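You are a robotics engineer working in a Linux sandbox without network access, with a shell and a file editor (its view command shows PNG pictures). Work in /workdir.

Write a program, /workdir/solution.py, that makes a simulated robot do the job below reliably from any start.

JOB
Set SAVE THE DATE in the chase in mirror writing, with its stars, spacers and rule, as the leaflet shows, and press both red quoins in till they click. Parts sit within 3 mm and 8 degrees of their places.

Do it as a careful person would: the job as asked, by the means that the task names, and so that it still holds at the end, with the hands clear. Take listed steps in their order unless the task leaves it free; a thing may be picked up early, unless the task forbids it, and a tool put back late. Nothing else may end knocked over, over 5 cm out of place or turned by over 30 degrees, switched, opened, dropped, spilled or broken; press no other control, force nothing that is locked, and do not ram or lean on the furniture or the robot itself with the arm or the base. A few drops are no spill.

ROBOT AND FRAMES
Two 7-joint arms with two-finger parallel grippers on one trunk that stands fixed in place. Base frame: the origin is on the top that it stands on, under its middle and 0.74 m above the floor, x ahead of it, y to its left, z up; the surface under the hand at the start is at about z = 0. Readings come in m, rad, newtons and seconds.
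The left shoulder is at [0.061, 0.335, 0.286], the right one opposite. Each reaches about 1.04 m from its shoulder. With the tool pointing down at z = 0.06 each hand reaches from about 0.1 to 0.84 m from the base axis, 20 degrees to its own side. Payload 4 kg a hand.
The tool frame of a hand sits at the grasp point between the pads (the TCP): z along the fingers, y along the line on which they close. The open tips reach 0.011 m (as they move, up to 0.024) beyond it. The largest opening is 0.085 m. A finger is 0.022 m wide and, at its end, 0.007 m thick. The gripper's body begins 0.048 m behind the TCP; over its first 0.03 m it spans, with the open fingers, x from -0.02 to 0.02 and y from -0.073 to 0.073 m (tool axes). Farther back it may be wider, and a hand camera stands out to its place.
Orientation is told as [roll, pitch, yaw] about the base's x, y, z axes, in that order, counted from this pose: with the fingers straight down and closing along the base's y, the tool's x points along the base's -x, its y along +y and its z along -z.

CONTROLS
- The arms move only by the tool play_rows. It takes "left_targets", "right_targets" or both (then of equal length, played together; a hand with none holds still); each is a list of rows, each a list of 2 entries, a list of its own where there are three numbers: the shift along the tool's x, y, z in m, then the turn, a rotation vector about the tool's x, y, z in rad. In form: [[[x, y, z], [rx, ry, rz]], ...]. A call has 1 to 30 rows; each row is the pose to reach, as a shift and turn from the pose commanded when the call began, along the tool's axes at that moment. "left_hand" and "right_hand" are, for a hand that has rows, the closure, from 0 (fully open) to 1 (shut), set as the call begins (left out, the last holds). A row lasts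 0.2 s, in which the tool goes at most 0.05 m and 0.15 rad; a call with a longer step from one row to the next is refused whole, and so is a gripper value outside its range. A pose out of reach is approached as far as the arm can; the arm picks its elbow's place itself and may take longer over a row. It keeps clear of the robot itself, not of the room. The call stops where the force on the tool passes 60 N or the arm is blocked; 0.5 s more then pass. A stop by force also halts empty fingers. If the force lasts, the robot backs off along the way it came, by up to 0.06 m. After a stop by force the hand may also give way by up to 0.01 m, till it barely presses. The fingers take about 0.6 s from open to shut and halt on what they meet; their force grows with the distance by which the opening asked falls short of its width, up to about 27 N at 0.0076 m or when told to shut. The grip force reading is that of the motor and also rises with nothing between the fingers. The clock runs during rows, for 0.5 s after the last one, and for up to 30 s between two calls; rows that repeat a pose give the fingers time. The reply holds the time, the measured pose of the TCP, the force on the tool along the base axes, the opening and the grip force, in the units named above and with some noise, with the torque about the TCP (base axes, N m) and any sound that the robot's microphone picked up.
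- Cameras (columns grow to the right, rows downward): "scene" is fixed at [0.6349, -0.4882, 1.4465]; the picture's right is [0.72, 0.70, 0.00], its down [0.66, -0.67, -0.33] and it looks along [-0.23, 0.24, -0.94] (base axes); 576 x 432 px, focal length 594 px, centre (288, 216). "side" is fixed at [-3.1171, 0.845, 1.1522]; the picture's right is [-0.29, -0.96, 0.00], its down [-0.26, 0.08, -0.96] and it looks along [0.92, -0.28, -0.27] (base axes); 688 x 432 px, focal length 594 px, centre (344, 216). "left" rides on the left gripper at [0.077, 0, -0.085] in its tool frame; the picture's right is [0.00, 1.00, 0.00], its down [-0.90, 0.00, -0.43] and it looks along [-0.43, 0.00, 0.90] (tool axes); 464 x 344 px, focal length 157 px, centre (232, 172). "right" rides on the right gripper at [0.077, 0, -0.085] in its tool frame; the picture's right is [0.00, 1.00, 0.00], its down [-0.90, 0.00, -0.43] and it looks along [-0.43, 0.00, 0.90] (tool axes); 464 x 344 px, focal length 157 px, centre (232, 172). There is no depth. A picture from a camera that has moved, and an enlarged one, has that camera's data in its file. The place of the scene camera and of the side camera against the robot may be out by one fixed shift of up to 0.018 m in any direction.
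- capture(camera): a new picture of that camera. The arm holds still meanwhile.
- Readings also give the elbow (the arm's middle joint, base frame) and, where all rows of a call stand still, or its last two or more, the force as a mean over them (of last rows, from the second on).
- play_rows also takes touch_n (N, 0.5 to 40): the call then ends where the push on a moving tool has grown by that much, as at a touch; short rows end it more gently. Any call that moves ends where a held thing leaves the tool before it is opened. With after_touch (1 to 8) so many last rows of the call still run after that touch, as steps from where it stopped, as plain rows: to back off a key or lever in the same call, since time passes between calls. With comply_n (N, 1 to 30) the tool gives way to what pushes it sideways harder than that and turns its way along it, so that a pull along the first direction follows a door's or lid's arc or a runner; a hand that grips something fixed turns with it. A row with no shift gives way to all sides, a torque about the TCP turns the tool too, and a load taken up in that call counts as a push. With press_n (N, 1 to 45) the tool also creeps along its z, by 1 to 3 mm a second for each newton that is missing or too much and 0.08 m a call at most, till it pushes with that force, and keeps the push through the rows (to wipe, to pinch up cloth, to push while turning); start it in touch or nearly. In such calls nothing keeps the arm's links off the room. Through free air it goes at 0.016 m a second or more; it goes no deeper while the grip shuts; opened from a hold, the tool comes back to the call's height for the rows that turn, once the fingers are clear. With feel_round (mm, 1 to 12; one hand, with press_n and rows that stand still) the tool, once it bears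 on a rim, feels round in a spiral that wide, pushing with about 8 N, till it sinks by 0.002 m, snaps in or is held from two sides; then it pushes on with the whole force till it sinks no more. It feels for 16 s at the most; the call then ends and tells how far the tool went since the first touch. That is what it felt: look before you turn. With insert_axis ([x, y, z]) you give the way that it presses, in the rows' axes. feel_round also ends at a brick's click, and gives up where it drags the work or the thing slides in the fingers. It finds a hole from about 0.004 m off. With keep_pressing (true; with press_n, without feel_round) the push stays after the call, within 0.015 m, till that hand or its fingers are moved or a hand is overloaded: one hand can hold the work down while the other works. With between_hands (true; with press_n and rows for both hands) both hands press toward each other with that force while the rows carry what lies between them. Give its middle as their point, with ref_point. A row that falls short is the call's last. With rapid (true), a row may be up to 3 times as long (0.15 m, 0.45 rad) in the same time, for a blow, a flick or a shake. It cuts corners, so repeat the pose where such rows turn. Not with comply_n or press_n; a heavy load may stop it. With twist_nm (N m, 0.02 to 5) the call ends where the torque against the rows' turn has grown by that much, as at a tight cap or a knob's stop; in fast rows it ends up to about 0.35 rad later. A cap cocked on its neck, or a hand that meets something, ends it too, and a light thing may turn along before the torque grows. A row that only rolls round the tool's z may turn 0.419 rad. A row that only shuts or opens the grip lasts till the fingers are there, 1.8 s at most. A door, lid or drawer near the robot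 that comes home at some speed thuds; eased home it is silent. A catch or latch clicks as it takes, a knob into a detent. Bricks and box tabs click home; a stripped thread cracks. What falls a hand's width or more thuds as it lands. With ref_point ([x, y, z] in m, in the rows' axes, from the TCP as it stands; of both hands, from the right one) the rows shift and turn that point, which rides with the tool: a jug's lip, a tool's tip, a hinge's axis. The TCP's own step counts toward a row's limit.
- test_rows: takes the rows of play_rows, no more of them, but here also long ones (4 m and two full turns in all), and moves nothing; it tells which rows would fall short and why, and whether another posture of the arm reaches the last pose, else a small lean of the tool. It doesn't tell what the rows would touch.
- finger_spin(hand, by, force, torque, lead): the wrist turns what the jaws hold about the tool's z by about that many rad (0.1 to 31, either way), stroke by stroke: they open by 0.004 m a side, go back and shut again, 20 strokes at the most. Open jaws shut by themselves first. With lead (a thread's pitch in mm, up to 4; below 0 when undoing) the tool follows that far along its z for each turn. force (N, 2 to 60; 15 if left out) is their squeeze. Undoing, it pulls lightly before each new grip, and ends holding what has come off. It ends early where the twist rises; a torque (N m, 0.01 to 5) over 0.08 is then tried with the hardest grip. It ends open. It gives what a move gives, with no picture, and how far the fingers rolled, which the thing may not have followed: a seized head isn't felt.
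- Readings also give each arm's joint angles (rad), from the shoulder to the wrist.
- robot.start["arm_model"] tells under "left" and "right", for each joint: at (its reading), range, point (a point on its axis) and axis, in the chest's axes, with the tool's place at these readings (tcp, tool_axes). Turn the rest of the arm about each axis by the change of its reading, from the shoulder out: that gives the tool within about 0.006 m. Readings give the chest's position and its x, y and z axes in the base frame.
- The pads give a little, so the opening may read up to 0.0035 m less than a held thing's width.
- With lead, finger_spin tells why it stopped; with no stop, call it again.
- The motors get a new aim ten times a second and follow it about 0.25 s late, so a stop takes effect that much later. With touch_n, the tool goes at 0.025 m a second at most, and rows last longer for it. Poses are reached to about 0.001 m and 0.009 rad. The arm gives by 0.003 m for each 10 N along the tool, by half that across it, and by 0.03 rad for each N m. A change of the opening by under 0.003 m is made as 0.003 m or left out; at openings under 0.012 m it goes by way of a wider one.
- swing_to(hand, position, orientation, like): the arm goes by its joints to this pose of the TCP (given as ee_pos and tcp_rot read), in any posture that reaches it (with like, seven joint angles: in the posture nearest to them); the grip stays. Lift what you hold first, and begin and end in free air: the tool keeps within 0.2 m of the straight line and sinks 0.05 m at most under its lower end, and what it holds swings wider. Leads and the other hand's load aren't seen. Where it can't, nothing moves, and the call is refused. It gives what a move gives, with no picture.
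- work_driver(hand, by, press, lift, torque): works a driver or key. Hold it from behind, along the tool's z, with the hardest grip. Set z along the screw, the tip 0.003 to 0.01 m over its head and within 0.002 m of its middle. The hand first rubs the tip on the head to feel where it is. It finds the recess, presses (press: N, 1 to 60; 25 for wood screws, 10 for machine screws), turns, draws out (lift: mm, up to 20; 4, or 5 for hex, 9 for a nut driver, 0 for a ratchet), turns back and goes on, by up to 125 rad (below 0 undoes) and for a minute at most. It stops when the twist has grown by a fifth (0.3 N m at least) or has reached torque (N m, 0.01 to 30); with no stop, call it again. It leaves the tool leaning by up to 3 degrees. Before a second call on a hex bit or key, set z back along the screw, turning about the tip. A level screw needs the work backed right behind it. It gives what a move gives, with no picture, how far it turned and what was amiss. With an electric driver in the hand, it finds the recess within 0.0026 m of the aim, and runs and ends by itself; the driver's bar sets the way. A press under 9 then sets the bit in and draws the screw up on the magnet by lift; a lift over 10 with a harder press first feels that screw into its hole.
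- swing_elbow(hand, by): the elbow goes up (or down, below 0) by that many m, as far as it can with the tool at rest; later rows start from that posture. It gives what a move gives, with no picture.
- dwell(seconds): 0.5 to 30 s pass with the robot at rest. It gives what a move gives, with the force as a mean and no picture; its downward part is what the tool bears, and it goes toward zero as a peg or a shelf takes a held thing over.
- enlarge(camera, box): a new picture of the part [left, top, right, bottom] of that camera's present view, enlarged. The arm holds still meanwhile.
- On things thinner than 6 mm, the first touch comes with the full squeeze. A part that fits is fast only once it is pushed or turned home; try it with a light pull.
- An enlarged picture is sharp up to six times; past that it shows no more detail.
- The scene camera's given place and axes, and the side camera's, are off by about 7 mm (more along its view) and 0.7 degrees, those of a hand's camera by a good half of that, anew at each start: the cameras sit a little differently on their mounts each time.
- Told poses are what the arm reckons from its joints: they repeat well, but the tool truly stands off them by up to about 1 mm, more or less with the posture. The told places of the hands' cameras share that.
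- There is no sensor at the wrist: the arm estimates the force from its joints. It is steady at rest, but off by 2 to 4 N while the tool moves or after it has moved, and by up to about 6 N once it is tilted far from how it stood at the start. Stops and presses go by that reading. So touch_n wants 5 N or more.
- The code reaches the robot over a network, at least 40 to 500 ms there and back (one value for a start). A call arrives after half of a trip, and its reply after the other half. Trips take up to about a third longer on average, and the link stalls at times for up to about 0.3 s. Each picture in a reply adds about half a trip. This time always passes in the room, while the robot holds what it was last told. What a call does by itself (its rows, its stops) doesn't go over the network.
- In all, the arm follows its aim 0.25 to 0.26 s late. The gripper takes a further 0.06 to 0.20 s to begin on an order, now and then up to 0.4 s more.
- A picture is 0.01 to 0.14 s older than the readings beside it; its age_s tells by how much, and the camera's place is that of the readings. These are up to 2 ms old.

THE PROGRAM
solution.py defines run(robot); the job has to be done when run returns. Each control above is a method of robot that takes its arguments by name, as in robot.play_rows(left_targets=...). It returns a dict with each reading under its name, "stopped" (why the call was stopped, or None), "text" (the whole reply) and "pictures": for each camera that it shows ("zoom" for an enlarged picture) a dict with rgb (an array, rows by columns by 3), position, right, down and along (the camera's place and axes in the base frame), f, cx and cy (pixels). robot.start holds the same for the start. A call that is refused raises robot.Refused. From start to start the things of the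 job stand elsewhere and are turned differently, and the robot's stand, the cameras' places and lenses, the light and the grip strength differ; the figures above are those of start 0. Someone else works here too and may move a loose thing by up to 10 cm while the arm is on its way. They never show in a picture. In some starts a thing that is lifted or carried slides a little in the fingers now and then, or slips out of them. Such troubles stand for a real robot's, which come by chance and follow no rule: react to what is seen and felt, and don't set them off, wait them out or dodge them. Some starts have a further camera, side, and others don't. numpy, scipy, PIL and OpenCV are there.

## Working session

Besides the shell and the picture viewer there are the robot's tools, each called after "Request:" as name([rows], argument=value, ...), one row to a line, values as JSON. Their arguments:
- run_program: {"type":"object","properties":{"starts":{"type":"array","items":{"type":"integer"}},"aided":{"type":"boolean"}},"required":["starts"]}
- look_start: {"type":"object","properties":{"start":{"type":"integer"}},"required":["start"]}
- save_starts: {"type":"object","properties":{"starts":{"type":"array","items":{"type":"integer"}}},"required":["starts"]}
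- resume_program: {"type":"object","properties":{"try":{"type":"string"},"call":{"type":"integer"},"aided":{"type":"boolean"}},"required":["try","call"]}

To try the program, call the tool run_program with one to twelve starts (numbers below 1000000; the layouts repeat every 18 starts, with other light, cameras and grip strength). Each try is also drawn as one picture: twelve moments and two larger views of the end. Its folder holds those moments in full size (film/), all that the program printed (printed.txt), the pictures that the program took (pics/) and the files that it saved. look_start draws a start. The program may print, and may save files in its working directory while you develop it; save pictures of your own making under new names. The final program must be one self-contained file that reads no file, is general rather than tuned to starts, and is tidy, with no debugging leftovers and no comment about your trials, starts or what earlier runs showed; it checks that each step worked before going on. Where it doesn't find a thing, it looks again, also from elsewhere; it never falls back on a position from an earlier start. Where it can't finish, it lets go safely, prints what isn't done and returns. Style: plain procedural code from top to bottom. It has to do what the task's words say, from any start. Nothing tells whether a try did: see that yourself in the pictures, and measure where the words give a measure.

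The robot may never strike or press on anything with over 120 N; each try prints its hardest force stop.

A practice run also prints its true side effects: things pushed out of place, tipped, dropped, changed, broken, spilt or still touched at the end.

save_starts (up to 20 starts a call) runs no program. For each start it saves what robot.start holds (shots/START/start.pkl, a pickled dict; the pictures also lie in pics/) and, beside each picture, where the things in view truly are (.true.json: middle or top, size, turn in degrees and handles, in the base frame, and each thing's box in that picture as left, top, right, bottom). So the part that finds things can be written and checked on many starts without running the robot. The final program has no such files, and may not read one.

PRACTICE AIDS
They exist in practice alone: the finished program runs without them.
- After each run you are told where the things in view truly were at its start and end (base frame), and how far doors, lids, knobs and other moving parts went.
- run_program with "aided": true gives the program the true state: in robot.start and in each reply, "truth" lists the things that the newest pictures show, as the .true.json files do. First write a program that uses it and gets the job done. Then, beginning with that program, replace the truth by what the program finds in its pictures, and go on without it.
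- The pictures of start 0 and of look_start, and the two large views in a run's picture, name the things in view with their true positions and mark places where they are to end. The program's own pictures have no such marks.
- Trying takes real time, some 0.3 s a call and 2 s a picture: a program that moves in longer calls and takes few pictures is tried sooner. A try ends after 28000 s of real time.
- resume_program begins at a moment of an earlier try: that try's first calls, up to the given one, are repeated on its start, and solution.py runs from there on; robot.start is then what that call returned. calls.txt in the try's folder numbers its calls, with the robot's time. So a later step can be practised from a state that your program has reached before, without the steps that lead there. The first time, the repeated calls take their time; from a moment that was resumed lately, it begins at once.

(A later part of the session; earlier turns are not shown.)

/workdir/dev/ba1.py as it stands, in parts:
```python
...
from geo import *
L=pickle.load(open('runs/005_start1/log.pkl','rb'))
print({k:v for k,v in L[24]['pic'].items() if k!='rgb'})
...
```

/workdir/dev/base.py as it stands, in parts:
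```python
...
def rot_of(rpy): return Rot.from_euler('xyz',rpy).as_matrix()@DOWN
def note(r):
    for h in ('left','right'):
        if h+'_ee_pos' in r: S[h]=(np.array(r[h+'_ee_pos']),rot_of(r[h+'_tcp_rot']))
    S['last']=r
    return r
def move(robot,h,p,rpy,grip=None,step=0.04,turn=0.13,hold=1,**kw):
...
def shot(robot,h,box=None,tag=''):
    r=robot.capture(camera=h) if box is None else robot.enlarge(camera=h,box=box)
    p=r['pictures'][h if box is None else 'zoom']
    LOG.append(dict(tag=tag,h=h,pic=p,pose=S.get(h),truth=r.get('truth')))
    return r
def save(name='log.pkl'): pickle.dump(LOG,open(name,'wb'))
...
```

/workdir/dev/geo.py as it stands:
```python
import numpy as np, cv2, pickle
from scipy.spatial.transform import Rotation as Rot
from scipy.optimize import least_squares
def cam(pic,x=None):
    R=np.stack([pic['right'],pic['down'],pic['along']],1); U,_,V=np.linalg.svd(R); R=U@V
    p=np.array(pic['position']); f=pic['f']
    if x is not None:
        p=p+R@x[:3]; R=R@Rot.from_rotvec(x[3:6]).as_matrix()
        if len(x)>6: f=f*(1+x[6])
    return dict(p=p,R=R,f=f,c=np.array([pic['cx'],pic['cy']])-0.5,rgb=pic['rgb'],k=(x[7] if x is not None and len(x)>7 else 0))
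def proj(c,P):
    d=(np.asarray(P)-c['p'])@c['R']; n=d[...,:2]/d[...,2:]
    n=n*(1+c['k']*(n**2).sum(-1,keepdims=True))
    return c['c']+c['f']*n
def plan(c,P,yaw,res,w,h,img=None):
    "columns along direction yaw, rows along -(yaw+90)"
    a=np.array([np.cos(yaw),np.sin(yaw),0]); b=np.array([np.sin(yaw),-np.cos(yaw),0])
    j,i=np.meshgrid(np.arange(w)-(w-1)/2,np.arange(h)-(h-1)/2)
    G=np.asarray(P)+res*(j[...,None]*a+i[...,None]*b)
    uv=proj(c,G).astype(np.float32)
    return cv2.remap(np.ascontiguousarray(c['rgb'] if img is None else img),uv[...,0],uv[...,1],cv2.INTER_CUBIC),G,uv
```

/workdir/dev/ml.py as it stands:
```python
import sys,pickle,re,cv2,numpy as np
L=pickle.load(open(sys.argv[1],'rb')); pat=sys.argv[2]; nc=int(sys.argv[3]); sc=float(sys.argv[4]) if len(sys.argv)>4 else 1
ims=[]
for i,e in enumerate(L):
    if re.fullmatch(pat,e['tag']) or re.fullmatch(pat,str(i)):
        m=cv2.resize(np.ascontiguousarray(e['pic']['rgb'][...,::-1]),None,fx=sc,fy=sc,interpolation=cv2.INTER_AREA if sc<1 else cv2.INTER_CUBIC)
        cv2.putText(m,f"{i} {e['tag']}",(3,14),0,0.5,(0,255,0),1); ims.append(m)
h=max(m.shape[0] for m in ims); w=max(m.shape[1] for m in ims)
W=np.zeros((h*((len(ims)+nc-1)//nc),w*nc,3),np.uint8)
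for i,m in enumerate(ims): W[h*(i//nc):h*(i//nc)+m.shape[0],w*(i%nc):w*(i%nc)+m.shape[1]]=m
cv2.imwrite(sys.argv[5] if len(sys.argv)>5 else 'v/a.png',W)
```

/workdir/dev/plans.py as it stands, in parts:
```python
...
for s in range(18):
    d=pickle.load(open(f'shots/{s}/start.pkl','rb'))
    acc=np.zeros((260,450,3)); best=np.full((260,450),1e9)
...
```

```bash
cd /workdir; sed -e 's#005_start1#006_start1#' -e "s#^B=.*#B=dict(A=[0.26,0.252],A2=[0.323,0.269],V=[0.402,0.229],E=[0.387,0.285],E2=[0.289,0.14],star=[0.309,0.325],O=[0.245,0.308],N=[0.353,0.156])#" -e 's#x1.npy#x2.npy#' -e '/^print({k/d' dev/ba1.py | head -n -4 > dev/ba2.py; echo "np.save('dev/x2.npy',x)" >> dev/ba2.py; python3 dev/ba2.py | tail -4
cat > dev/glyph.py <<'E'
import sys; sys.path.insert(0,'dev')
from geo import *
from scipy.ndimage import map_coordinates
out={}; ims=[]
def rectfit(c,P,z,sig,w0,yaw0,d0=25.4):
    v=np.array([P[0]*1000,P[1]*1000,yaw0,w0,d0])
    S=cv2.GaussianBlur(sig.astype(np.float32),(0,0),0.6)
    for rng in (3,1.5,0.6,0.5):
        a=np.array([np.cos(v[2]),np.sin(v[2])]); b=np.array([-a[1],a[0]]); pts=[]
        for k,(n,t,hn,ht) in enumerate([(a,b,v[3]/2,v[4]/2),(-a,b,v[3]/2,v[4]/2),(b,a,v[4]/2,v[3]/2),(-b,a,v[4]/2,v[3]/2)]):
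            for s in np.linspace(-.75,.75,15):
                o=np.arange(-rng,rng+.01,0.02); Q=v[:2]+s*ht*t+(hn+o)[:,None]*n
                uv=proj(c,np.c_[Q/1000,np.full(len(o),z)]); pr=map_coordinates(S,uv.T[::-1],order=3,prefilter=False)
                g=np.gradient(pr); pts.append((k,Q[np.argmax(g)]))
        def f(v):
            a=np.array([np.cos(v[2]),np.sin(v[2])]); b=np.array([-a[1],a[0]])
            return [(q-v[:2])@[a,-a,b,-b][k]-v[3+k//2]/2 for k,q in pts]
        v=least_squares(f,v,loss='cauchy',f_scale=0.1).x
    return v
for run,xf in (('005','x1'),('006','x2')):
    L=pickle.load(open(f'runs/{run}_start1/log.pkl','rb')); x=np.load(f'dev/{xf}.npy')
    for e in L:
        n=e['tag']
        if n not in 'S T H E R D star sp Q A A2 V E2 O N'.split(): continue
        c=cam(e['pic'],x); rgb=c['rgb'].astype(float)
        im,G,uv=plan(c,[c['p'][0],c['p'][1],0.026],0,0.0002,220,220); im=im.astype(float)
        if n=='sp': m=im[...,2]>im[...,0]-15; sig=rgb[...,0]-rgb[...,2]
        elif n=='Q': m=im[...,0]>2.2*im[...,1]; sig=rgb[...,1]-rgb[...,0]*.6
        else: m=(im[...,0]-im[...,2]<22)&(im[...,0]<100); sig=np.clip(rgb[...,0]-rgb[...,2]*1.1,0,40)
        m=cv2.morphologyEx(m.astype(np.uint8),cv2.MORPH_CLOSE,np.ones((25,25),np.uint8))
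        k,lab,st,ce=cv2.connectedComponentsWithStats(m); b=1+np.argmax(st[1:,4])
        (cx,cy),(w,h),ang=cv2.minAreaRect((G[lab==b][:,:2]*1000).astype(np.float32))
        while ang>-45: ang-=90; w,h=h,w
        v=rectfit(c,[cx/1000,cy/1000],0.026,sig,w,np.radians(ang),h)
        print(run,n,np.round([v[0],v[1],np.degrees(v[2]),v[3],v[4]],2))
        im,G,uv=plan(c,[v[0]/1000,v[1]/1000,0.028],v[2],0.00005,560,560)
        out[run+n]=(im,v[3]); ims.append(cv2.putText(cv2.resize(im[...,::-1],(200,200),interpolation=cv2.INTER_AREA),n,(2,12),0,0.5,(0,255,0)))
pickle.dump(out,open('dev/glyphs.pkl','wb'))
ims+=[ims[0]*0]*(21-len(ims))
cv2.imwrite('v/a.png',np.vstack([np.hstack(ims[i*7:i*7+7]) for i in range(3)]))
E
python3 dev/glyph.py; python3 dev/ml.py runs/006_start1/log.pkl 'leaf|rule|Qside' 4 0.8 v/b.png
```

```text
3 6 72 [ 5.2  -0.05 -1.41  7.68  0.83  6.36] rms mm 0.15630218909437693 [  28.07   27.95   28.11   27.96   28.58   27.75   28.19 5996.42]
3 7 72 [ 5.2  -0.03 -1.57  7.87  0.88  6.31  1.24] rms mm 0.15618068774797828 [  28.09   27.96   28.09   27.96   28.52   27.73   28.17 6662.83]
3 8 72 [ 5.19  0.12 -1.98  8.68  0.92  6.16  2.89  3.06] rms mm 0.15357696291744533 [  28.02   27.94   28.07   27.94   28.3    27.72   28.12 5615.82]
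{'A': array([256.2, 251.7,  28.1]), 'A2': array([322.1, 269.7,  27.9]), 'V': array([402.7, 227.7,  28.1]), 'E': array([387.2, 284.4,  28. ]), 'E2': array([288.6, 136.2,  28.6]), 'star': array([308.5, 325.2,  27.8]), 'O': array([244.9, 308.4,  28.2]), 'N': array([ -28.7,  393.7, 5996.4])}
005 S [ 402.25 -248.29  -89.48   15.72   25.21]
005 T [ 403.24 -306.13  -95.22   20.69   25.27]
005 H [ 404.04 -364.36  -88.57   23.72   25.3 ]
005 E [ 469.12 -305.39  -90.14   19.58   25.25]
005 R [ 468.51 -247.7   -80.38   22.87   25.23]
005 D [ 467.88 -189.21  -97.62   21.19   25.26]
005 star [ 401.88 -190.49  -80.92   22.42   25.17]
005 sp [ 335.39 -191.1   -80.18   15.47   24.82]
005 Q [ 337.17 -307.15  -89.22   15.69   25.01]
006 A [259.51 252.45 -68.02  22.69  25.42]
006 A2 [323.49 269.19 -81.07  22.7   25.38]
006 V [396.45 230.83 -89.89  26.77  34.49]
006 E [387.4  285.9  -74.35  19.69  25.31]
006 E2 [288.73 139.86 -81.64  19.73  25.39]
006 star [ 302.67  325.28 -990.28  -37.79  -40.94]
006 O [261.83 312.89 -89.94  35.52  38.14]
006 N [347.38 159.06 990.13  25.66  34.35]
006 sp [337.87 212.87 -76.37  15.23  24.66]
006 Q [416.38 173.28 -75.34  15.77  25.11]
```

View /workdir/v/a.png

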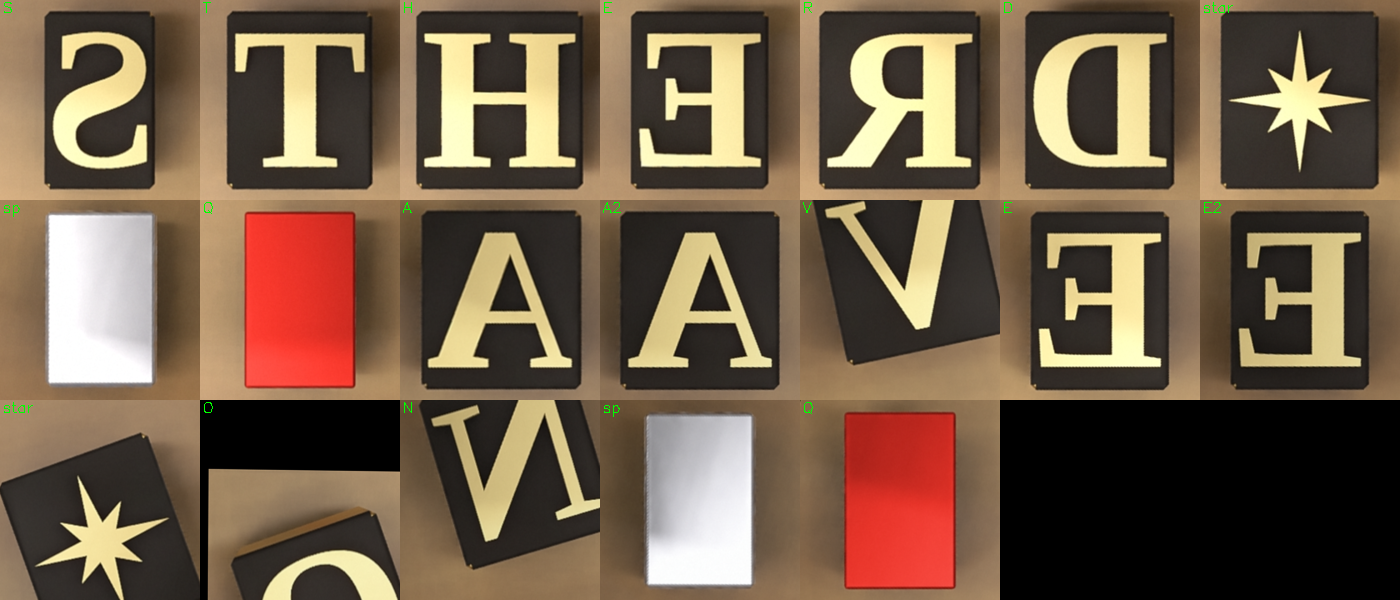

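View /workdir/v/b.png

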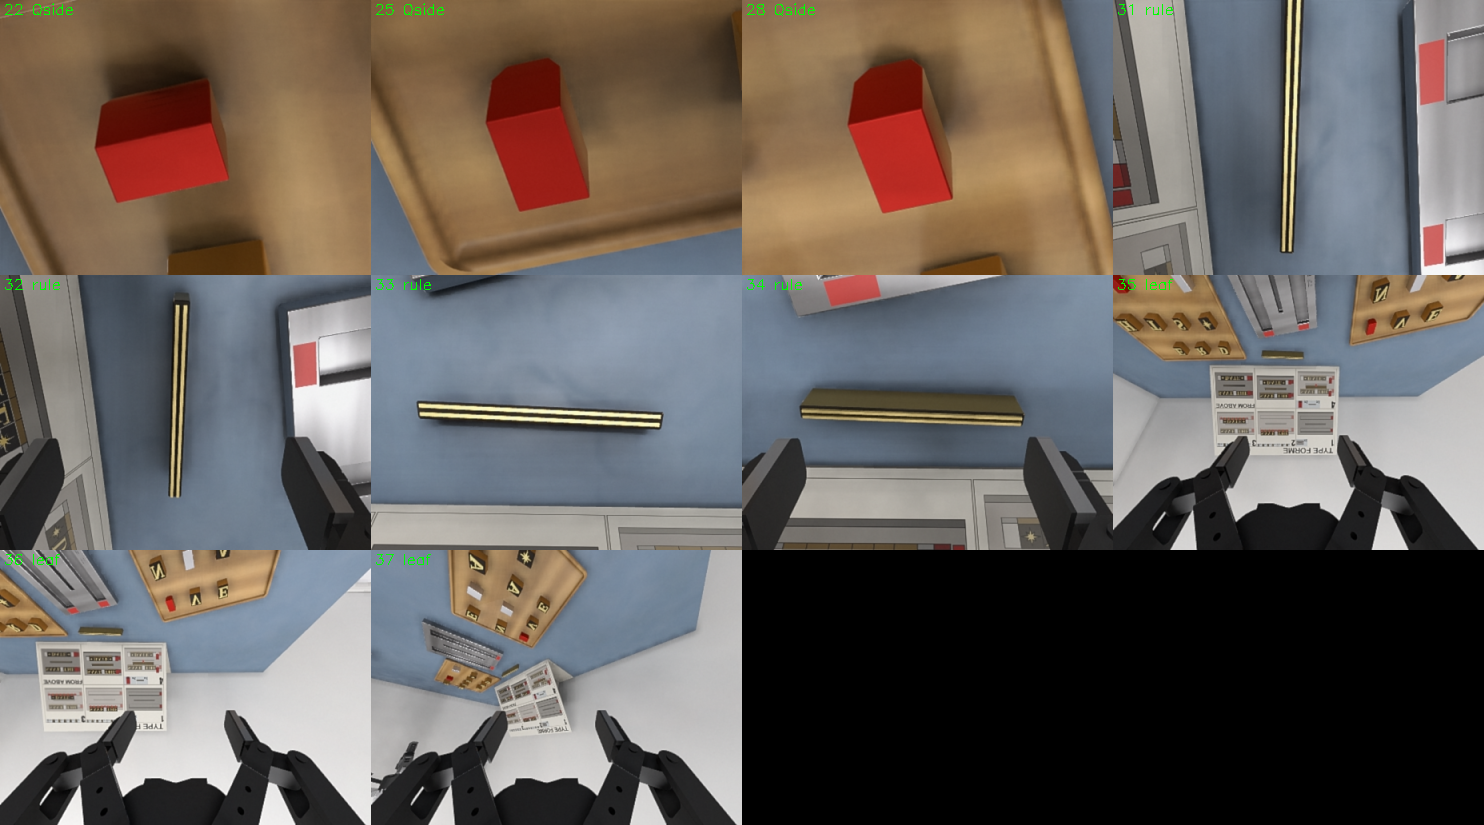

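```bash
cd /workdir; python3 - <<'E'
s=open('dev/glyph.py').read()
s=s.replace("        v=rectfit(","""        if run=='006' and n in ('V','star','O','N'):
            cx,cy,ang,w={'V':(401.8,228.8,-78,22.7),'star':(308.5,325.2,-71,22.5),'O':(244.9,308.4,-69,23),'N':(352.5,156.5,-73,23)}[n]; h=25.4
        v=rectfit(""")
open('dev/glyph.py','w').write(s)
E
python3 dev/glyph.py | grep -E "006 (V|star|O|N)"
cat > dev/m2.py <<'E'
import sys; sys.path.insert(0,'dev')
from geo import *
L=pickle.load(open('runs/006_start1/log.pkl','rb')); x=np.load('dev/x2.npy')
def tri(obs):
    f=lambda P: np.concatenate([proj(cam(L[i]['pic'],x),P)-np.array(uv)/0.8 for i,uv in obs])
    s=least_squares(f,[.5,0,0]); return np.round(s.x*1000), np.round(s.fun,1)
print('leaf top', tri([(35,(1211-1113,455-275)),(36,(43,731-550))]), tri([(35,(1338-1113,456-275)),(36,(166,730-550)),(37,(571-371,732-550))]))
print('leaf bot', tri([(35,(1210-1113,366-275)),(36,(36,643-550))]), tri([(35,(1339-1113,367-275)),(36,(167,643-550)),(37,(551-371,661-550))]))
# side elevations
def elev(c,P,a,res,w,h):
    j,i=np.meshgrid(np.arange(w)-(w-1)/2,np.arange(h)); G=np.asarray(P)+res*(j[...,None]*a+(h-1-i)[...,None]*np.array([0,0,1.]))
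    uv=proj(c,G).astype(np.float32); im=cv2.remap(np.ascontiguousarray(c['rgb'][...,::-1]),uv[...,0],uv[...,1],cv2.INTER_CUBIC)
    im=np.clip(im*1.4,0,255).astype(np.uint8)
    for k in range(0,h,50): cv2.line(im,(0,h-1-k),(12,h-1-k),(0,255,0)); cv2.putText(im,str(k//10),(14,h+3-k),0,0.35,(0,255,0))
    return im
ims=[]
for i,(cx,cy,yw,w) in {22:(416.38,173.28,-75.34,15.9),25:(416.38,173.28,-75.34,15.9),23:(337.87,212.87,-76.37,16),26:(337.87,212.87,-76.37,16),24:(323.49,269.19,-81.07,22.7),27:(323.49,269.19,-81.07,22.7)}.items():
    c=cam(L[i]['pic'],x); y=np.radians(yw); a=np.array([np.cos(y),np.sin(y),0]); b=np.array([-a[1],a[0],0]); P=np.array([cx,cy,0])/1000
    d=c['p']-P
    if abs(d@a)>abs(d@b): ims.append(elev(c,P+np.sign(d@a)*a*w/2000,b,1e-4,301,340))
    else: ims.append(elev(c,P+np.sign(d@b)*b*0.0127,a,1e-4,301,340))
# rule
for z in (0.021,0.022,0.023,0.024):
  o=[]
  for i in (32,33,34):
    c=cam(L[i]['pic'],x); im,G,uv=plan(c,[0.497,-0.035,z],0,0.0002,150,800); im=im.astype(float)
    m=(im[...,0]-im[...,2]>45)&(im[...,1]>150); q=G[m][:,:2]*1000; mu=q.mean(0); U,Sv,V=np.linalg.svd(q-mu,full_matrices=False); t=(q-mu)@V.T
    o.append((mu.round(1),np.ptp(t,axis=0).round(1)))
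  print(z,o)
c=cam(L[33]['pic'],x); a=V[0]; im,G,uv=plan(c,[mu[0]/1000,mu[1]/1000,0.022],np.arctan2(a[1],a[0]),1e-4,1806,160)
print('across',im[:,850:950].mean(1)[::4,1].round()); print('along',im[60:100].mean(0)[270:330:4,2].round(),im[60:100].mean(0)[-330:-270:4,2].round())
cv2.imwrite('v/b.png',np.vstack([np.hstack(ims),im[...,::-1]]))
E
python3 dev/m2.py
```

```text
006 V [401.87 229.58 -77.81  23.23  25.38]
006 star [308.59 325.47 -70.52  22.6   25.39]
006 O [244.93 308.41 -70.69  21.99  25.26]
006 N [352.62 156.62 -73.3   22.31  25.39]
leaf top (array([ 711., -307.,  263.]), array([ 0. ,  0.2, -0. , -0.2])) (array([690., 141., 268.]), array([-0.5, -0.9,  0.9,  1.1, -0.5, -0. ]))
leaf bot (array([ 542., -277.,    9.]), array([ 0. ,  0.6, -0. , -0.6])) (array([561., 145.,   0.]), array([-0.3,  1.5,  0.3,  1.2, -1.6, -2.9]))
0.021 [(array([495.5, -35.8]), array([117.6,   5.3])), (array([495.4, -41.1]), array([117.6,   5.7])), (array([496.8, -35.6]), array([117.6,   5.3]))]
0.022 [(array([495.4, -36.1]), array([116.6,   5.3])), (array([495.4, -41. ]), array([117. ,   5.6])), (array([496.2, -35.3]), array([116.8,   5.3]))]
0.023 [(array([495.4, -36.7]), array([115.8,   5.3])), (array([495.4, -41. ]), array([116.2,   5.6])), (array([495.6, -35.3]), array([115.8,   5.2]))]
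0.024 [(array([495.4, -37.7]), array([115. ,   5.2])), (array([495.4, -41.1]), array([115.6,   5.6])), (array([495. , -35.3]), array([115.2,   5.3]))]
across [104.  97.  84.  66.  56.  52.  49.  41.  36.  35.  32.  81. 211. 252.
 250. 248. 144.  46.  44.  39.  72. 200. 253. 251. 250. 146.  48.  44.
  86. 139. 135. 134. 135. 136. 137. 139. 141. 141. 142. 143.]
along [159. 158. 158. 157. 156. 156. 156. 155. 154. 153. 152. 153. 156. 126.
  55.] [104. 105. 108. 108. 107. 107. 115.  92.  44.  61. 134. 152. 149. 149.
 149.]
```

View /workdir/v/b.png

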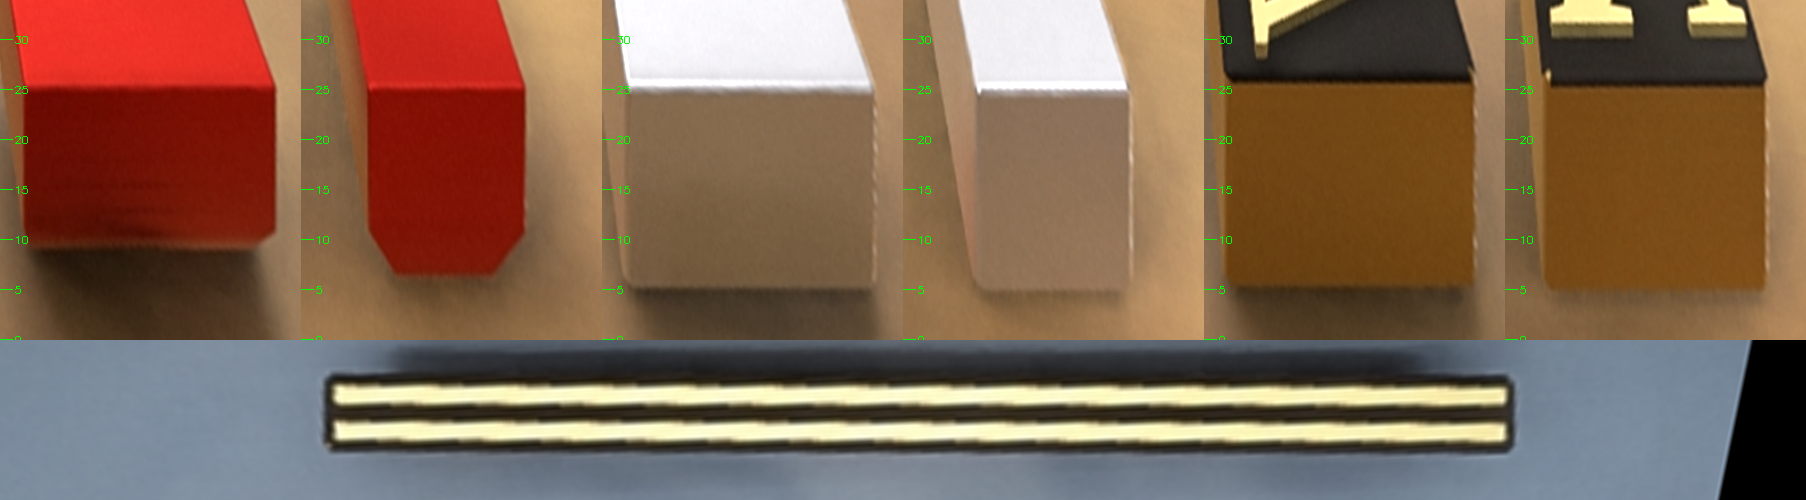

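Request:
save_starts(starts=[18,19,20,21,22,23,24,25,26,27,28,29,30,31,32,33,34,35])

```text
shots/18: start.pkl, pics/000_scene.true.json, pics/000_right.true.json, pics/000_left.true.json, pics/000_side.true.json
shots/19: start.pkl, pics/000_scene.true.json, pics/000_right.true.json, pics/000_left.true.json, pics/000_side.true.json
shots/20: start.pkl, pics/000_scene.true.json, pics/000_right.true.json, pics/000_left.true.json, pics/000_side.true.json
shots/21: start.pkl, pics/000_scene.true.json, pics/000_right.true.json, pics/000_left.true.json, pics/000_side.true.json
shots/22: start.pkl, pics/000_scene.true.json, pics/000_right.true.json, pics/000_left.true.json, pics/000_side.true.json
shots/23: start.pkl, pics/000_scene.true.json, pics/000_right.true.json, pics/000_left.true.json, pics/000_side.true.json
shots/24: start.pkl, pics/000_scene.true.json, pics/000_right.true.json, pics/000_left.true.json, pics/000_side.true.json
shots/25: start.pkl, pics/000_scene.true.json, pics/000_right.true.json, pics/000_left.true.json, pics/000_side.true.json
shots/26: start.pkl, pics/000_scene.true.json, pics/000_right.true.json, pics/000_left.true.json, pics/000_side.true.json
shots/27: start.pkl, pics/000_scene.true.json, pics/000_right.true.json, pics/000_left.true.json, pics/000_side.true.json
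shots/28: start.pkl, pics/000_scene.true.json, pics/000_right.true.json, pics/000_left.true.json, pics/000_side.true.json
shots/29: start.pkl, pics/000_scene.true.json, pics/000_right.true.json, pics/000_left.true.json, pics/000_side.true.json
shots/30: start.pkl, pics/000_scene.true.json, pics/000_right.true.json, pics/000_left.true.json, pics/000_side.true.json
shots/31: start.pkl, pics/000_scene.true.json, pics/000_right.true.json, pics/000_left.true.json, pics/000_side.true.json
shots/32: start.pkl, pics/000_scene.true.json, pics/000_right.true.json, pics/000_left.true.json, pics/000_side.true.json
shots/33: start.pkl, pics/000_scene.true.json, pics/000_right.true.json, pics/000_left.true.json, pics/000_side.true.json
shots/34: start.pkl, pics/000_scene.true.json, pics/000_right.true.json, pics/000_left.true.json, pics/000_side.true.json
shots/35: start.pkl, pics/000_scene.true.json, pics/000_right.true.json, pics/000_left.true.json, pics/000_side.true.json
```

```bash
cd /workdir; cat > dev/room.py <<'E'
import sys; sys.path.insert(0,'dev')
from geo import *
ims=[]
for s in (0,5,23,14,32,15):
    d=pickle.load(open(f'shots/{s}/start.pkl','rb'))
    c=cam(d['pictures']['scene'])
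    for z in (0,):
        im,G,uv=plan(c,[0.25,0.0,z],-np.pi/2,0.004,560,380); im=im[...,::-1].copy()
        px=lambda x,y:(int(280-y/.004),int(190-(x-.25)/.004))
        for k in np.arange(-1,1.01,.2):
            cv2.line(im,px(-1,k),px(1.5,k),(0,255,255)); cv2.line(im,px(k,-1.2),px(k,1.2),(0,255,255))
        for y in (.33,-.33): cv2.circle(im,px(.06,y),11,(0,0,255),2)
        cv2.putText(im,str(s),(3,18),0,0.6,(0,255,0),2); ims.append(im)
cv2.imwrite('v/a.png',np.vstack([np.hstack(ims[i*3:i*3+3]) for i in range(2)]))
# room corner at the floor
def ground(c,u,v,z):
    r=c['R']@np.r_[(np.array([u,v])-c['c'])/c['f'],1]; return (c['p']+r*(z-c['p'][2])/r[2]).round(3)
d=pickle.load(open('shots/1/start.pkl','rb')); c=cam(d['pictures']['scene'])
print('1 table',[ground(c,*p,0) for p in [(420,82),(498,277),(84,319),(122,105)]],'wall',[ground(c,*p,-0.74) for p in [(400,292),(412,355)]])
d=pickle.load(open('shots/6/start.pkl','rb')); c=cam(d['pictures']['scene'])
print('6 table',[ground(c,*p,0) for p in [(442,148),(509,379),(43,344),(143,133)]],'wall',[ground(c,*p,-0.74) for p in [(402,376),(410,430)]])
E
python3 dev/room.py
```

```text
1 table [array([ 0.728, -0.64 ,  0.   ]), array([-0.058, -0.641,  0.   ]), array([-0.044,  0.563,  0.   ]), array([0.735, 0.555, 0.   ])] wall [array([-0.043, -0.657, -0.74 ]), array([-0.36 , -0.635, -0.74 ])]
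6 table [array([ 0.719, -0.552,  0.   ]), array([-0.06 , -0.546,  0.   ]), array([-0.057,  0.653,  0.   ]), array([0.726, 0.648, 0.   ])] wall [array([-0.061, -0.551, -0.74 ]), array([-0.269, -0.556, -0.74 ])]
```

View /workdir/v/a.png

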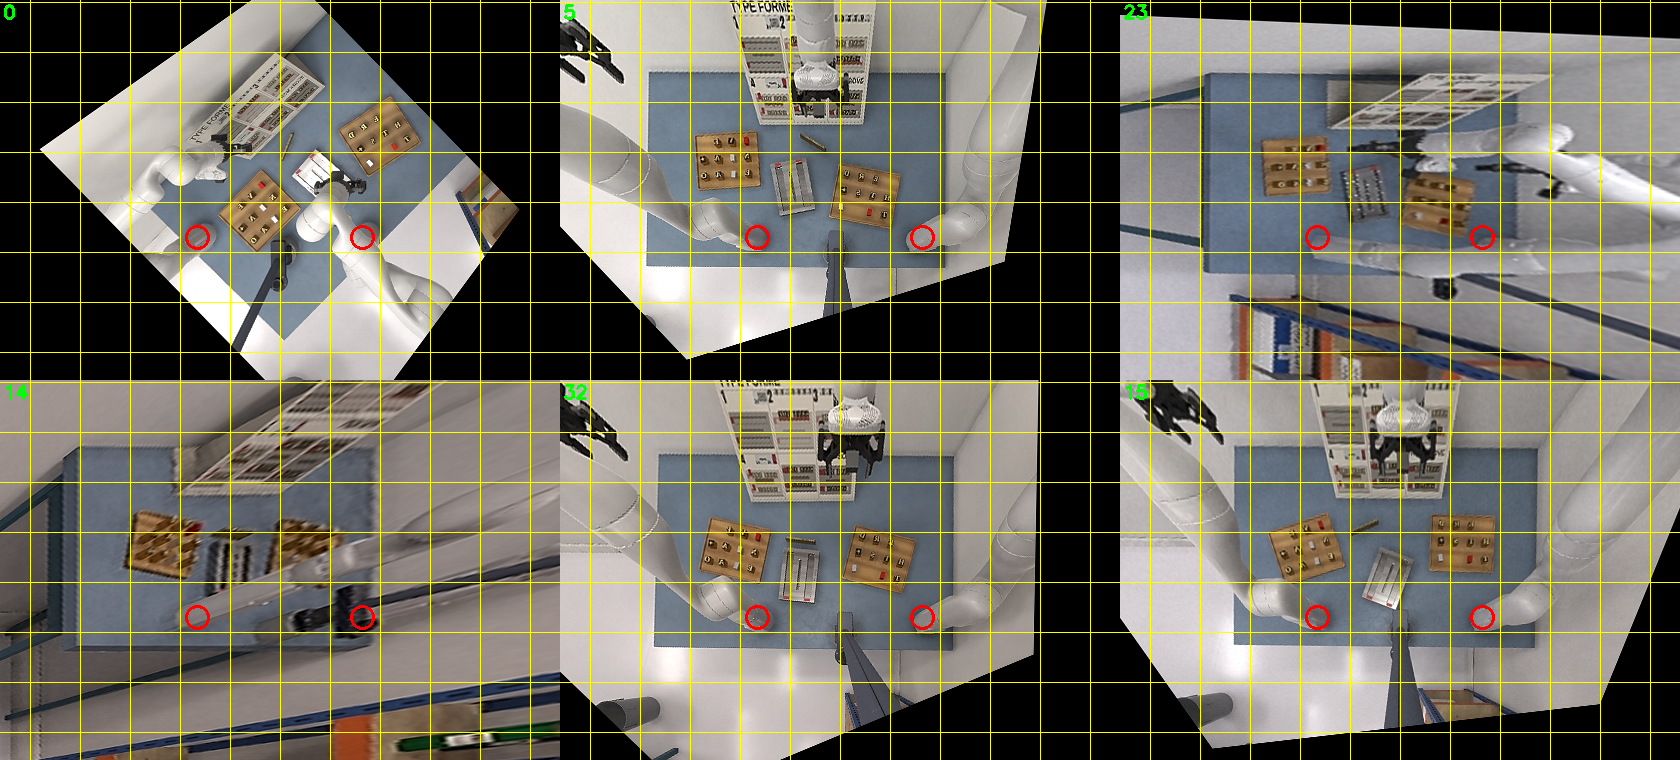

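```bash
cd /workdir; cat > dev/col.py <<'E'
import sys,json,glob; sys.path.insert(0,'dev')
from geo import *
def truth(s):
    T={}
    for f in glob.glob(f'shots/{s}/pics/*.true.json'):
        for t in json.load(open(f))['things']: T[(t['name'],tuple(t['centre']))]=t
    return list(T.values())
rows=[]
for s in range(36):
    d=pickle.load(open(f'shots/{s}/start.pkl','rb')); T=truth(s)
    ch=[t for t in T if 'chase' in t['name']][0]
    if s<18:
        B=np.array([t['centre'][:2] for t in T if t is not ch]); dl=np.linalg.norm(B-[.06,.33],axis=1); dr=np.linalg.norm(B-[.06,-.33],axis=1)
        y=np.radians(ch['yaw']); R=np.array([[np.cos(y),-np.sin(y)],[np.sin(y),np.cos(y)]]); Q=np.array([[a,b] for a in(-.085,.085) for b in(-.042,.042)])@R.T+ch['centre'][:2]
        ql=np.linalg.norm(Q-[.06,.33],axis=1); qr=np.linalg.norm(Q-[.06,-.33],axis=1); l=dl<dr
        print(s,np.round(d['left_joint angles'],1),np.round(d['right_joint angles'],1),'Rel y',d['right_elbow'][1],'| Ltray L %.2f R %.2f | Rtray R %.2f L %.2f | chase L %.2f-%.2f R %.2f-%.2f'%(dl.min(),dr[l].max(),dr.min(),dl[~l].max(),ql.min(),ql.max(),qr.min(),qr.max()))
    for h in ('left','right'):
        c=cam(d['pictures'][h]); im=c['rgb'].astype(float)[:190]
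        blue=(im[...,2]-im[...,0])/(im[...,2]+im[...,0]+1)
        tb=np.median(im[blue>0.1],axis=0); wd=np.median(im[(blue<-0.25)&(im[...,0]>90)],axis=0)
        p,G,uv=plan(c,ch['centre'][:2]+[.018],np.radians(ch['yaw']),0.004,40,28); ok=(uv>0).all(-1)&(uv[...,0]<463)&(uv[...,1]<190)
        if ok.sum()<50: continue
        p=p[ok].astype(float); b=(p[:,2]-p[:,0])/(p[:,2]+p[:,0]+1)
        rows.append([tb[2],tb[0]/tb[2],tb[1]/tb[2],wd[1]/wd[0],wd[2]/wd[0],*np.percentile(b,[5,50,95]),np.percentile(p[:,1],5)])
rows=np.array(rows); np.set_printoptions(precision=3,suppress=True)
print('tableB r/b g/b woodg/r b/r chase(b5 b50 b95) G5'); print(np.percentile(rows,[0,10,50,90,100],axis=0))
E
python3 dev/col.py
```

```text
0 [ 0.2  0.5 -0.5  1.5  0.2  1.2  2.4] [ 1.9 -0.5  1.2  1.8  0.5  1.6  2.3] Rel y -0.5259 | Ltray L 0.16 R 0.52 | Rtray R 0.29 L 0.90 | chase L 0.46-0.61 R 0.19-0.37
1 [-0.7  0.5 -1.5  1.6  0.5  1.5  2.3] [-0.   0.3 -0.7  1.4  0.2  1.5  2.5] Rel y -0.3411 | Ltray L 0.21 R 0.70 | Rtray R 0.28 L 0.78 | chase L 0.39-0.53 R 0.30-0.49
2 [ 0.6  0.3  1.1  1.6 -0.3  1.4 -2.6] [ 0.8  0.4  0.   1.3 -0.   1.4  2.3] Rel y -0.2141 | Ltray L 0.14 R 0.79 | Rtray R 0.23 L 0.72 | chase L 0.30-0.46 R 0.33-0.50
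3 [ 0.   0.3  0.6  1.4 -0.2  1.5 -2.6] [ 0.8  0.5 -0.   1.5  0.   1.2  2.3] Rel y -0.1918 | Ltray L 0.16 R 0.81 | Rtray R 0.23 L 0.72 | chase L 0.27-0.45 R 0.37-0.56
4 [-0.7  0.6 -1.3  1.7  0.6  1.3  2.4] [ 0.4  0.4 -0.3  1.3  0.1  1.5  2.5] Rel y -0.276 | Ltray L 0.25 R 0.76 | Rtray R 0.19 L 0.78 | chase L 0.36-0.53 R 0.33-0.46
5 [-0.4  0.2  0.3  1.5 -0.1  1.4 -2.5] [ 0.9  0.5 -0.   1.4  0.   1.2  2.3] Rel y -0.1911 | Ltray L 0.26 R 0.91 | Rtray R 0.17 L 0.56 | chase L 0.18-0.35 R 0.47-0.63
6 [-0.   0.2  0.5  1.7 -0.1  1.3 -2.6] [ 0.9  0.4  0.   1.4 -0.   1.3  2.3] Rel y -0.2009 | Ltray L 0.22 R 0.83 | Rtray R 0.27 L 0.70 | chase L 0.30-0.47 R 0.41-0.60
7 [-1.   0.5 -1.5  1.7  0.5  1.4  2.6] [ 0.3  0.5 -0.4  1.4  0.2  1.3  2.4] Rel y -0.2731 | Ltray L 0.21 R 0.76 | Rtray R 0.19 L 0.74 | chase L 0.27-0.45 R 0.30-0.48
8 [ 0.5  0.4  1.1  1.7 -0.4  1.2 -2.4] [ 0.8  0.4  0.   1.3 -0.   1.5  2.3] Rel y -0.2249 | Ltray L 0.16 R 0.75 | Rtray R 0.15 L 0.72 | chase L 0.30-0.49 R 0.31-0.49
9 [-0.9  0.6 -1.5  1.6  0.6  1.4  2.5] [ 0.   0.4 -0.6  1.5  0.2  1.3  2.4] Rel y -0.329 | Ltray L 0.26 R 0.74 | Rtray R 0.21 L 0.78 | chase L 0.33-0.51 R 0.27-0.46
10 [-0.3  0.4 -0.5  1.7  0.2  1.2  2.8] [ 0.4  0.2 -0.3  1.5  0.1  1.4  2.4] Rel y -0.301 | Ltray L 0.24 R 0.77 | Rtray R 0.16 L 0.82 | chase L 0.35-0.54 R 0.32-0.50
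11 [-0.7  0.5 -1.5  1.8  0.5  1.4  2.3] [ 0.   0.4 -0.7  1.5  0.2  1.4  2.4] Rel y -0.3321 | Ltray L 0.27 R 0.76 | Rtray R 0.20 L 0.80 | chase L 0.39-0.58 R 0.35-0.51
12 [-0.3  0.5  0.4  1.4 -0.2  1.3 -2.4] [ 0.8  0.4 -0.   1.4  0.   1.4  2.3] Rel y -0.231 | Ltray L 0.16 R 0.77 | Rtray R 0.18 L 0.71 | chase L 0.32-0.50 R 0.35-0.54
13 [-0.8  0.6 -1.7  1.7  0.6  1.5  2.2] [ 0.4  0.4 -0.3  1.4  0.1  1.4  2.5] Rel y -0.2739 | Ltray L 0.18 R 0.73 | Rtray R 0.21 L 0.80 | chase L 0.37-0.54 R 0.29-0.48
14 [ 0.2  0.1  0.6  1.7 -0.1  1.4 -2.7] [ 0.9  0.4  0.1  1.3 -0.   1.4  2.3] Rel y -0.2009 | Ltray L 0.21 R 0.91 | Rtray R 0.21 L 0.60 | chase L 0.14-0.33 R 0.49-0.61
15 [-0.1  0.6  0.7  1.4 -0.3  1.3 -2.4] [ 0.8  0.4 -0.   1.4  0.   1.4  2.3] Rel y -0.2279 | Ltray L 0.21 R 0.83 | Rtray R 0.23 L 0.72 | chase L 0.23-0.41 R 0.37-0.46
16 [-1.   0.5 -1.5  1.7  0.5  1.4  2.6] [ 0.7  0.3 -0.1  1.4  0.   1.4  2.4] Rel y -0.262 | Ltray L 0.22 R 0.75 | Rtray R 0.17 L 0.80 | chase L 0.34-0.51 R 0.30-0.47
17 [-0.3  0.4 -0.7  1.7  0.3  1.2  2.8] [ 0.4  0.2 -0.3  1.6  0.1  1.4  2.4] Rel y -0.2981 | Ltray L 0.18 R 0.73 | Rtray R 0.22 L 0.80 | chase L 0.39-0.56 R 0.33-0.52
tableB r/b g/b woodg/r b/r chase(b5 b50 b95) G5
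[[    nan     nan     nan   0.705   0.432  -0.112  -0.085  -0.074  37.   ]
 [    nan     nan     nan   0.745   0.487  -0.074  -0.057  -0.042  54.9  ]
 [    nan     nan     nan   0.771   0.521  -0.034  -0.015  -0.001  80.45 ]
 [    nan     nan     nan   0.79    0.562   0.      0.014   0.032 141.5  ]
 [    nan     nan     nan   0.812   0.576   0.03    0.041   0.06  187.   ]]
numpy/_core/fromnumeric.py:3860: RuntimeWarning: Mean of empty slice.
  return _methods._mean(a, axis=axis, dtype=dtype,
numpy/_core/_methods.py:136: RuntimeWarning: invalid value encountered in divide
  ret = um.true_divide(
```

```bash
cd /workdir; cat > dev/reach.py <<'E'
import sys,json,glob; sys.path.insert(0,'dev')
from geo import *
def truth(s):
    T={}
    for f in glob.glob(f'shots/{s}/pics/*.true.json'):
        for t in json.load(open(f))['things']: T[(t['name'],tuple(t['centre']))]=t
    return list(T.values())
if __name__=='__main__':
  for s in range(18):
    T=truth(s); o=[]
    for t in T:
        if 'chase' in t['name']: continue
        dl=np.linalg.norm(np.array(t['centre'][:2])-[.06,.33]); dr=np.linalg.norm(np.array(t['centre'][:2])-[.06,-.33])
        if min(dl,dr)<0.26: o.append('%s%s%.2f/%.2f'%(t['name'].replace('letter ','').replace(' block',''),'L' if dl<dr else 'R',min(dl,dr),max(dl,dr)))
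    print(s,' '.join(o))
  for s in (0,18,36-18):
    print([(t['name'][-8:],t['centre'][:2],t['yaw']) for t in truth(s)][:4])
E
python3 dev/reach.py; cat dev/base.py - > solution.py <<'E'
def test(robot,h,p,rpy):
    p0,R0=S[h]
    r=robot.test_rows(**{h+'_targets':[[list(R0.T@(np.array(p)-p0)),list(Rot.from_matrix(R0.T@rot_of(rpy)).as_rotvec())]]})
    return r['text'][:150]
def run(robot):
    note(robot.start)
    for h,s in (('left',1),('right',-1)):
        r=move(robot,h,[0.30,s*0.27,0.55],[0,0,0]); print(r[h+'_joint angles'],r[h+'_elbow'],r[h+'_ee_pos'])
        r=note(robot.swing_elbow(hand=h,by=0.2)); print(r[h+'_joint angles'],r[h+'_elbow'],r['text'][:100])
        shot(robot,h,None,'park')
    h='left'
    r=move(robot,h,[0.36,0.3,0.12],[0,0,1.57]); print(r[h+'_joint angles'],r[h+'_elbow'],r[h+'_ee_pos'])
    t=time.time()
    for d in (.25,.24,.23,.22): print(d,test(robot,h,[0.06+d,0.33,0.042],[0,0,1.57]))
    print(time.time()-t)
    for d in (.18,.16,.14): print(d,test(robot,h,[0.06+d,0.33,0.042],[0,0.35,0]))
    for d in (.70,.72,.73): print(d,test(robot,h,[0.06+d*.5,0.33-d*.866,0.077],[0,0,1.57]))
    for p in ([0.31,0.33,0.08],[0.25,0.15,0.08],[0.3,-0.1,0.08],[0.22,-0.27,0.08],[0.3,0.0,0.08],[0.4,0.4,0.08]):
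        r=move(robot,h,p,[0,0,1.57]); print(p,r[h+'_joint angles'],r[h+'_elbow'],r[h+'_ee_pos'],r[h+'_tcp_rot'],r['stopped'])
    for y in (0.5,-0.3,1,2.5,3.5,4.5):
        r=move(robot,h,[0.35,0.25,0.08],[0,0,y]); print(y,r[h+'_joint angles'],r[h+'_elbow'],r[h+'_ee_pos'],r[h+'_tcp_rot'],r['stopped'])
    save()
E
```

```text
0 aL0.25/0.41 vL0.26/0.49 eL0.20/0.52 starL0.16/0.50 aL0.22/0.46
1 aL0.21/0.62 starL0.25/0.70
2 aL0.19/0.74 spacerR0.23/0.55 spacerL0.22/0.68 aL0.24/0.73 tR0.23/0.72 eL0.14/0.63
3 aL0.16/0.73 spacerL0.23/0.71 starL0.23/0.81 aL0.22/0.76 tR0.23/0.69 eL0.19/0.63
4 sR0.24/0.67 aL0.25/0.69 spacerR0.19/0.60 tR0.25/0.72 tR0.21/0.77 starR0.25/0.61
5 tR0.25/0.50 hR0.21/0.56 tR0.17/0.53 eL0.26/0.73
6 aL0.22/0.75 eL0.25/0.65
7 aL0.21/0.68 spacerR0.24/0.56 tR0.25/0.69 hR0.25/0.74 tR0.19/0.72 eL0.25/0.57
8 sR0.21/0.61 aL0.16/0.69 spacerR0.18/0.54 tR0.20/0.67 hR0.21/0.72 spacerL0.22/0.64 starL0.24/0.75 aL0.22/0.70 tR0.15/0.72 eL0.17/0.57 starR0.23/0.55
9 sR0.21/0.66 tR0.23/0.72 hR0.26/0.77 tR0.21/0.78 starR0.21/0.60
10 sR0.24/0.70 aL0.26/0.71 spacerR0.16/0.65 eL0.24/0.60 starR0.23/0.64
11 spacerR0.20/0.62 tR0.25/0.79
12 sR0.24/0.60 aL0.16/0.69 spacerR0.20/0.54 tR0.23/0.66 hR0.24/0.71 spacerL0.23/0.67 starL0.23/0.77 aL0.22/0.72 tR0.18/0.71 eL0.21/0.59 starR0.26/0.54
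13 aL0.18/0.67 spacerR0.24/0.61 spacerL0.25/0.62 starL0.25/0.73 aL0.24/0.68 tR0.21/0.77 eL0.20/0.55
14 hR0.26/0.60 tR0.21/0.56 eL0.21/0.73
15 aL0.21/0.74 tR0.23/0.70 eL0.24/0.65
16 sR0.25/0.68 aL0.22/0.67 spacerR0.17/0.62 tR0.24/0.80 eL0.25/0.56 starR0.24/0.62
17 aL0.18/0.66 spacerR0.25/0.62 spacerL0.26/0.62 starL0.25/0.73 aL0.25/0.68 tR0.22/0.77 eL0.23/0.54
[('pe chase', [0.281, -0.154], -132.0), (' s block', [0.435, -0.353], -58.0), (' a block', [0.087, 0.081], -38.0), (' v block', [0.222, 0.133], -48.0)]
[('pe chase', [0.281, -0.154], -132.0), (' s block', [0.435, -0.353], -58.0), (' a block', [0.087, 0.081], -38.0), (' v block', [0.222, 0.133], -48.0)]
[('pe chase', [0.281, -0.154], -132.0), (' s block', [0.435, -0.353], -58.0), (' a block', [0.087, 0.081], -38.0), (' v block', [0.222, 0.133], -48.0)]
```

Request:
run_program(starts=[14])

```text
start 14: the program ran to its end; ended at 45 s after 29 calls; force stops 0; side effects: none; picture: runs/008_start14/film.png
truly, at the start (base frame, m): type chase middle [0.242, 0.181, 0.009], turned -5.0 degrees; letter s block middle [0.32, -0.111, 0.017], turned -104.0 degrees; letter a block middle [0.285, 0.487, 0.017], turned -94.0 degrees; letter v block middle [0.404, 0.404, 0.017], turned -104.0 degrees; letter e block middle [0.415, 0.461, 0.017], turned -100.0 degrees; spacer block middle [0.269, -0.039, 0.015], turned -95.0 degrees; letter t block middle [0.306, -0.167, 0.017], turned -110.0 degrees; letter h block middle [0.293, -0.223, 0.017], turned -103.0 degrees; letter e block middle [0.37, -0.183, 0.017], turned -105.0 degrees; spacer block middle [0.339, 0.417, 0.015], turned -102.0 degrees; star block middle [0.361, 0.531, 0.017], turned -96.0 degrees; letter d block middle [0.398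, -0.07, 0.017], turned -112.0 degrees; letter a block middle [0.35, 0.474, 0.017], turned -107.0 degrees; letter t block middle [0.229, -0.208, 0.017], turned -97.0 degrees; letter e block middle [0.263, 0.373, 0.017], turned -107.0 degrees; star block middle [0.334, -0.054, 0.017], turned -95.0 degrees
truly, at the end (base frame, m): type chase middle [0.242, 0.181, 0.009], turned -5.0 degrees; letter s block middle [0.32, -0.111, 0.017], turned -104.0 degrees; letter a block middle [0.285, 0.487, 0.017], turned -94.0 degrees; letter v block middle [0.404, 0.404, 0.017], turned -104.0 degrees; letter e block middle [0.415, 0.461, 0.017], turned -100.0 degrees; spacer block middle [0.269, -0.039, 0.015], turned -95.0 degrees; letter t block middle [0.306, -0.167, 0.017], turned -110.0 degrees; letter h block middle [0.293, -0.223, 0.017], turned -103.0 degrees; letter e block middle [0.37, -0.183, 0.017], turned -105.0 degrees; spacer block middle [0.339, 0.417, 0.015], turned -102.0 degrees; star block middle [0.361, 0.531, 0.017], turned -96.0 degrees; letter d block middle [0.398, -0.07, 0.017], turned -112.0 degrees; letter a block middle [0.35, 0.474, 0.017], turned -107.0 degrees; letter t block middle [0.229, -0.208, 0.017], turned -97.0 degrees; letter e block middle [0.263, 0.373, 0.017], turned -107.0 degrees; star block middle [0.334, -0.054, 0.017], turned -95.0 degrees
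5 every row is in reach
0.24 every row is in reach
0.23 every row is in reach
0.22 left hand would fall short: row 1 (row 1: joint 4 at its end (1 is at the shoulder); short by 0.007 m and 0.0 rad; no clear posture reaches the last p
1.7129743099212646
0.18 every row is in reach
0.16 every row is in reach
0.14 every row is in reach
0.7 left hand would fall short: row 1 (row 1: joint 6, 7 at its end (1 is at the shoulder); short by 0.581 m and 0.122 rad; another posture of the arm rea
0.72 left hand would fall short: row 1 (row 1: joint 6, 7 at its end (1 is at the shoulder); short by 0.6 m and 0.122 rad; another posture of the arm reach
0.73 left hand would fall short: row 1 (row 1: joint 6, 7 at its end (1 is at the shoulder); short by 0.609 m and 0.122 rad; another posture of the arm rea
[0.31, 0.33, 0.08] [-2.37, -1.506, -1.051, 2.419, -1.121, 1.857, -2.981] [0.3552, 0.0309, 0.3079] [0.3096, 0.3299, 0.0805] [0.002, 0.003, 1.571] None
[0.25, 0.15, 0.08] [-2.218, -1.644, -0.876, 2.459, -1.038, 2.049, -3.068] [0.3071, -0.0091, 0.2498] [0.2898, 0.2721, 0.0802] [0.002, 0.002, 1.569] None
[0.3, -0.1, 0.08] [-2.22, -1.642, -0.876, 2.461, -1.035, 2.049, -3.067] [0.307, -0.009, 0.2511] [0.2891, 0.2718, 0.0802] [0.002, 0.003, 1.571] None
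[0.22, -0.27, 0.08] [-2.217, -1.635, -0.878, 2.468, -1.033, 2.047, -3.054] [0.3059, -0.01, 0.2541] [0.2879, 0.2695, 0.0803] [-0.002, 0.012, 1.564] None
[0.3, 0.0, 0.08] [-2.211, -1.637, -0.876, 2.468, -1.031, 2.049, -3.06] [0.3049, -0.011, 0.253] [0.2873, 0.268, 0.08] [0.0, 0.012, 1.562] None
[0.4, 0.4, 0.08] [-2.628, -1.623, -1.065, 2.122, -1.333, 2.026, -3.061] [0.4217, 0.116, 0.2589] [0.4004, 0.4003, 0.0815] [0.0, 0.002, 1.572] None
0.5 [-2.04, -1.386, -1.251, 2.272, -1.225, 1.684, -2.419] [0.239, -0.0438, 0.3583] [0.3493, 0.2497, 0.0786] [0.0, -0.005, 0.499] None
-0.3 [-2.025, -1.285, -1.335, 2.265, -1.204, 1.564, -1.662] [0.2278, -0.039, 0.399] [0.3503, 0.2504, 0.0802] [-0.002, -0.002, -0.299] None
1 [-2.059, -1.443, -1.196, 2.265, -1.225, 1.765, -2.904] [0.2481, -0.0441, 0.3331] [0.35, 0.2503, 0.0801] [0.003, -0.005, 1.004] None
2.5 [-2.159, -1.642, -0.997, 2.267, -1.229, 2.051, -3.063] [0.2858, -0.023, 0.25] [0.349, 0.2513, 0.0803] [0.005, 0.0, 1.27] None
3.5 [-2.164, -1.639, -0.998, 2.271, -1.227, 2.049, -3.056] [0.2872, -0.0229, 0.252] [0.3488, 0.2523, 0.0806] [0.005, 0.003, 1.271] None
4.5 [-2.002, -1.129, -1.47, 2.271, -1.171, 1.363, -0.253] [0.2101, -0.0231, 0.4599] [0.3499, 0.2501, 0.08] [0.005, -0.002, -1.777] None
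```

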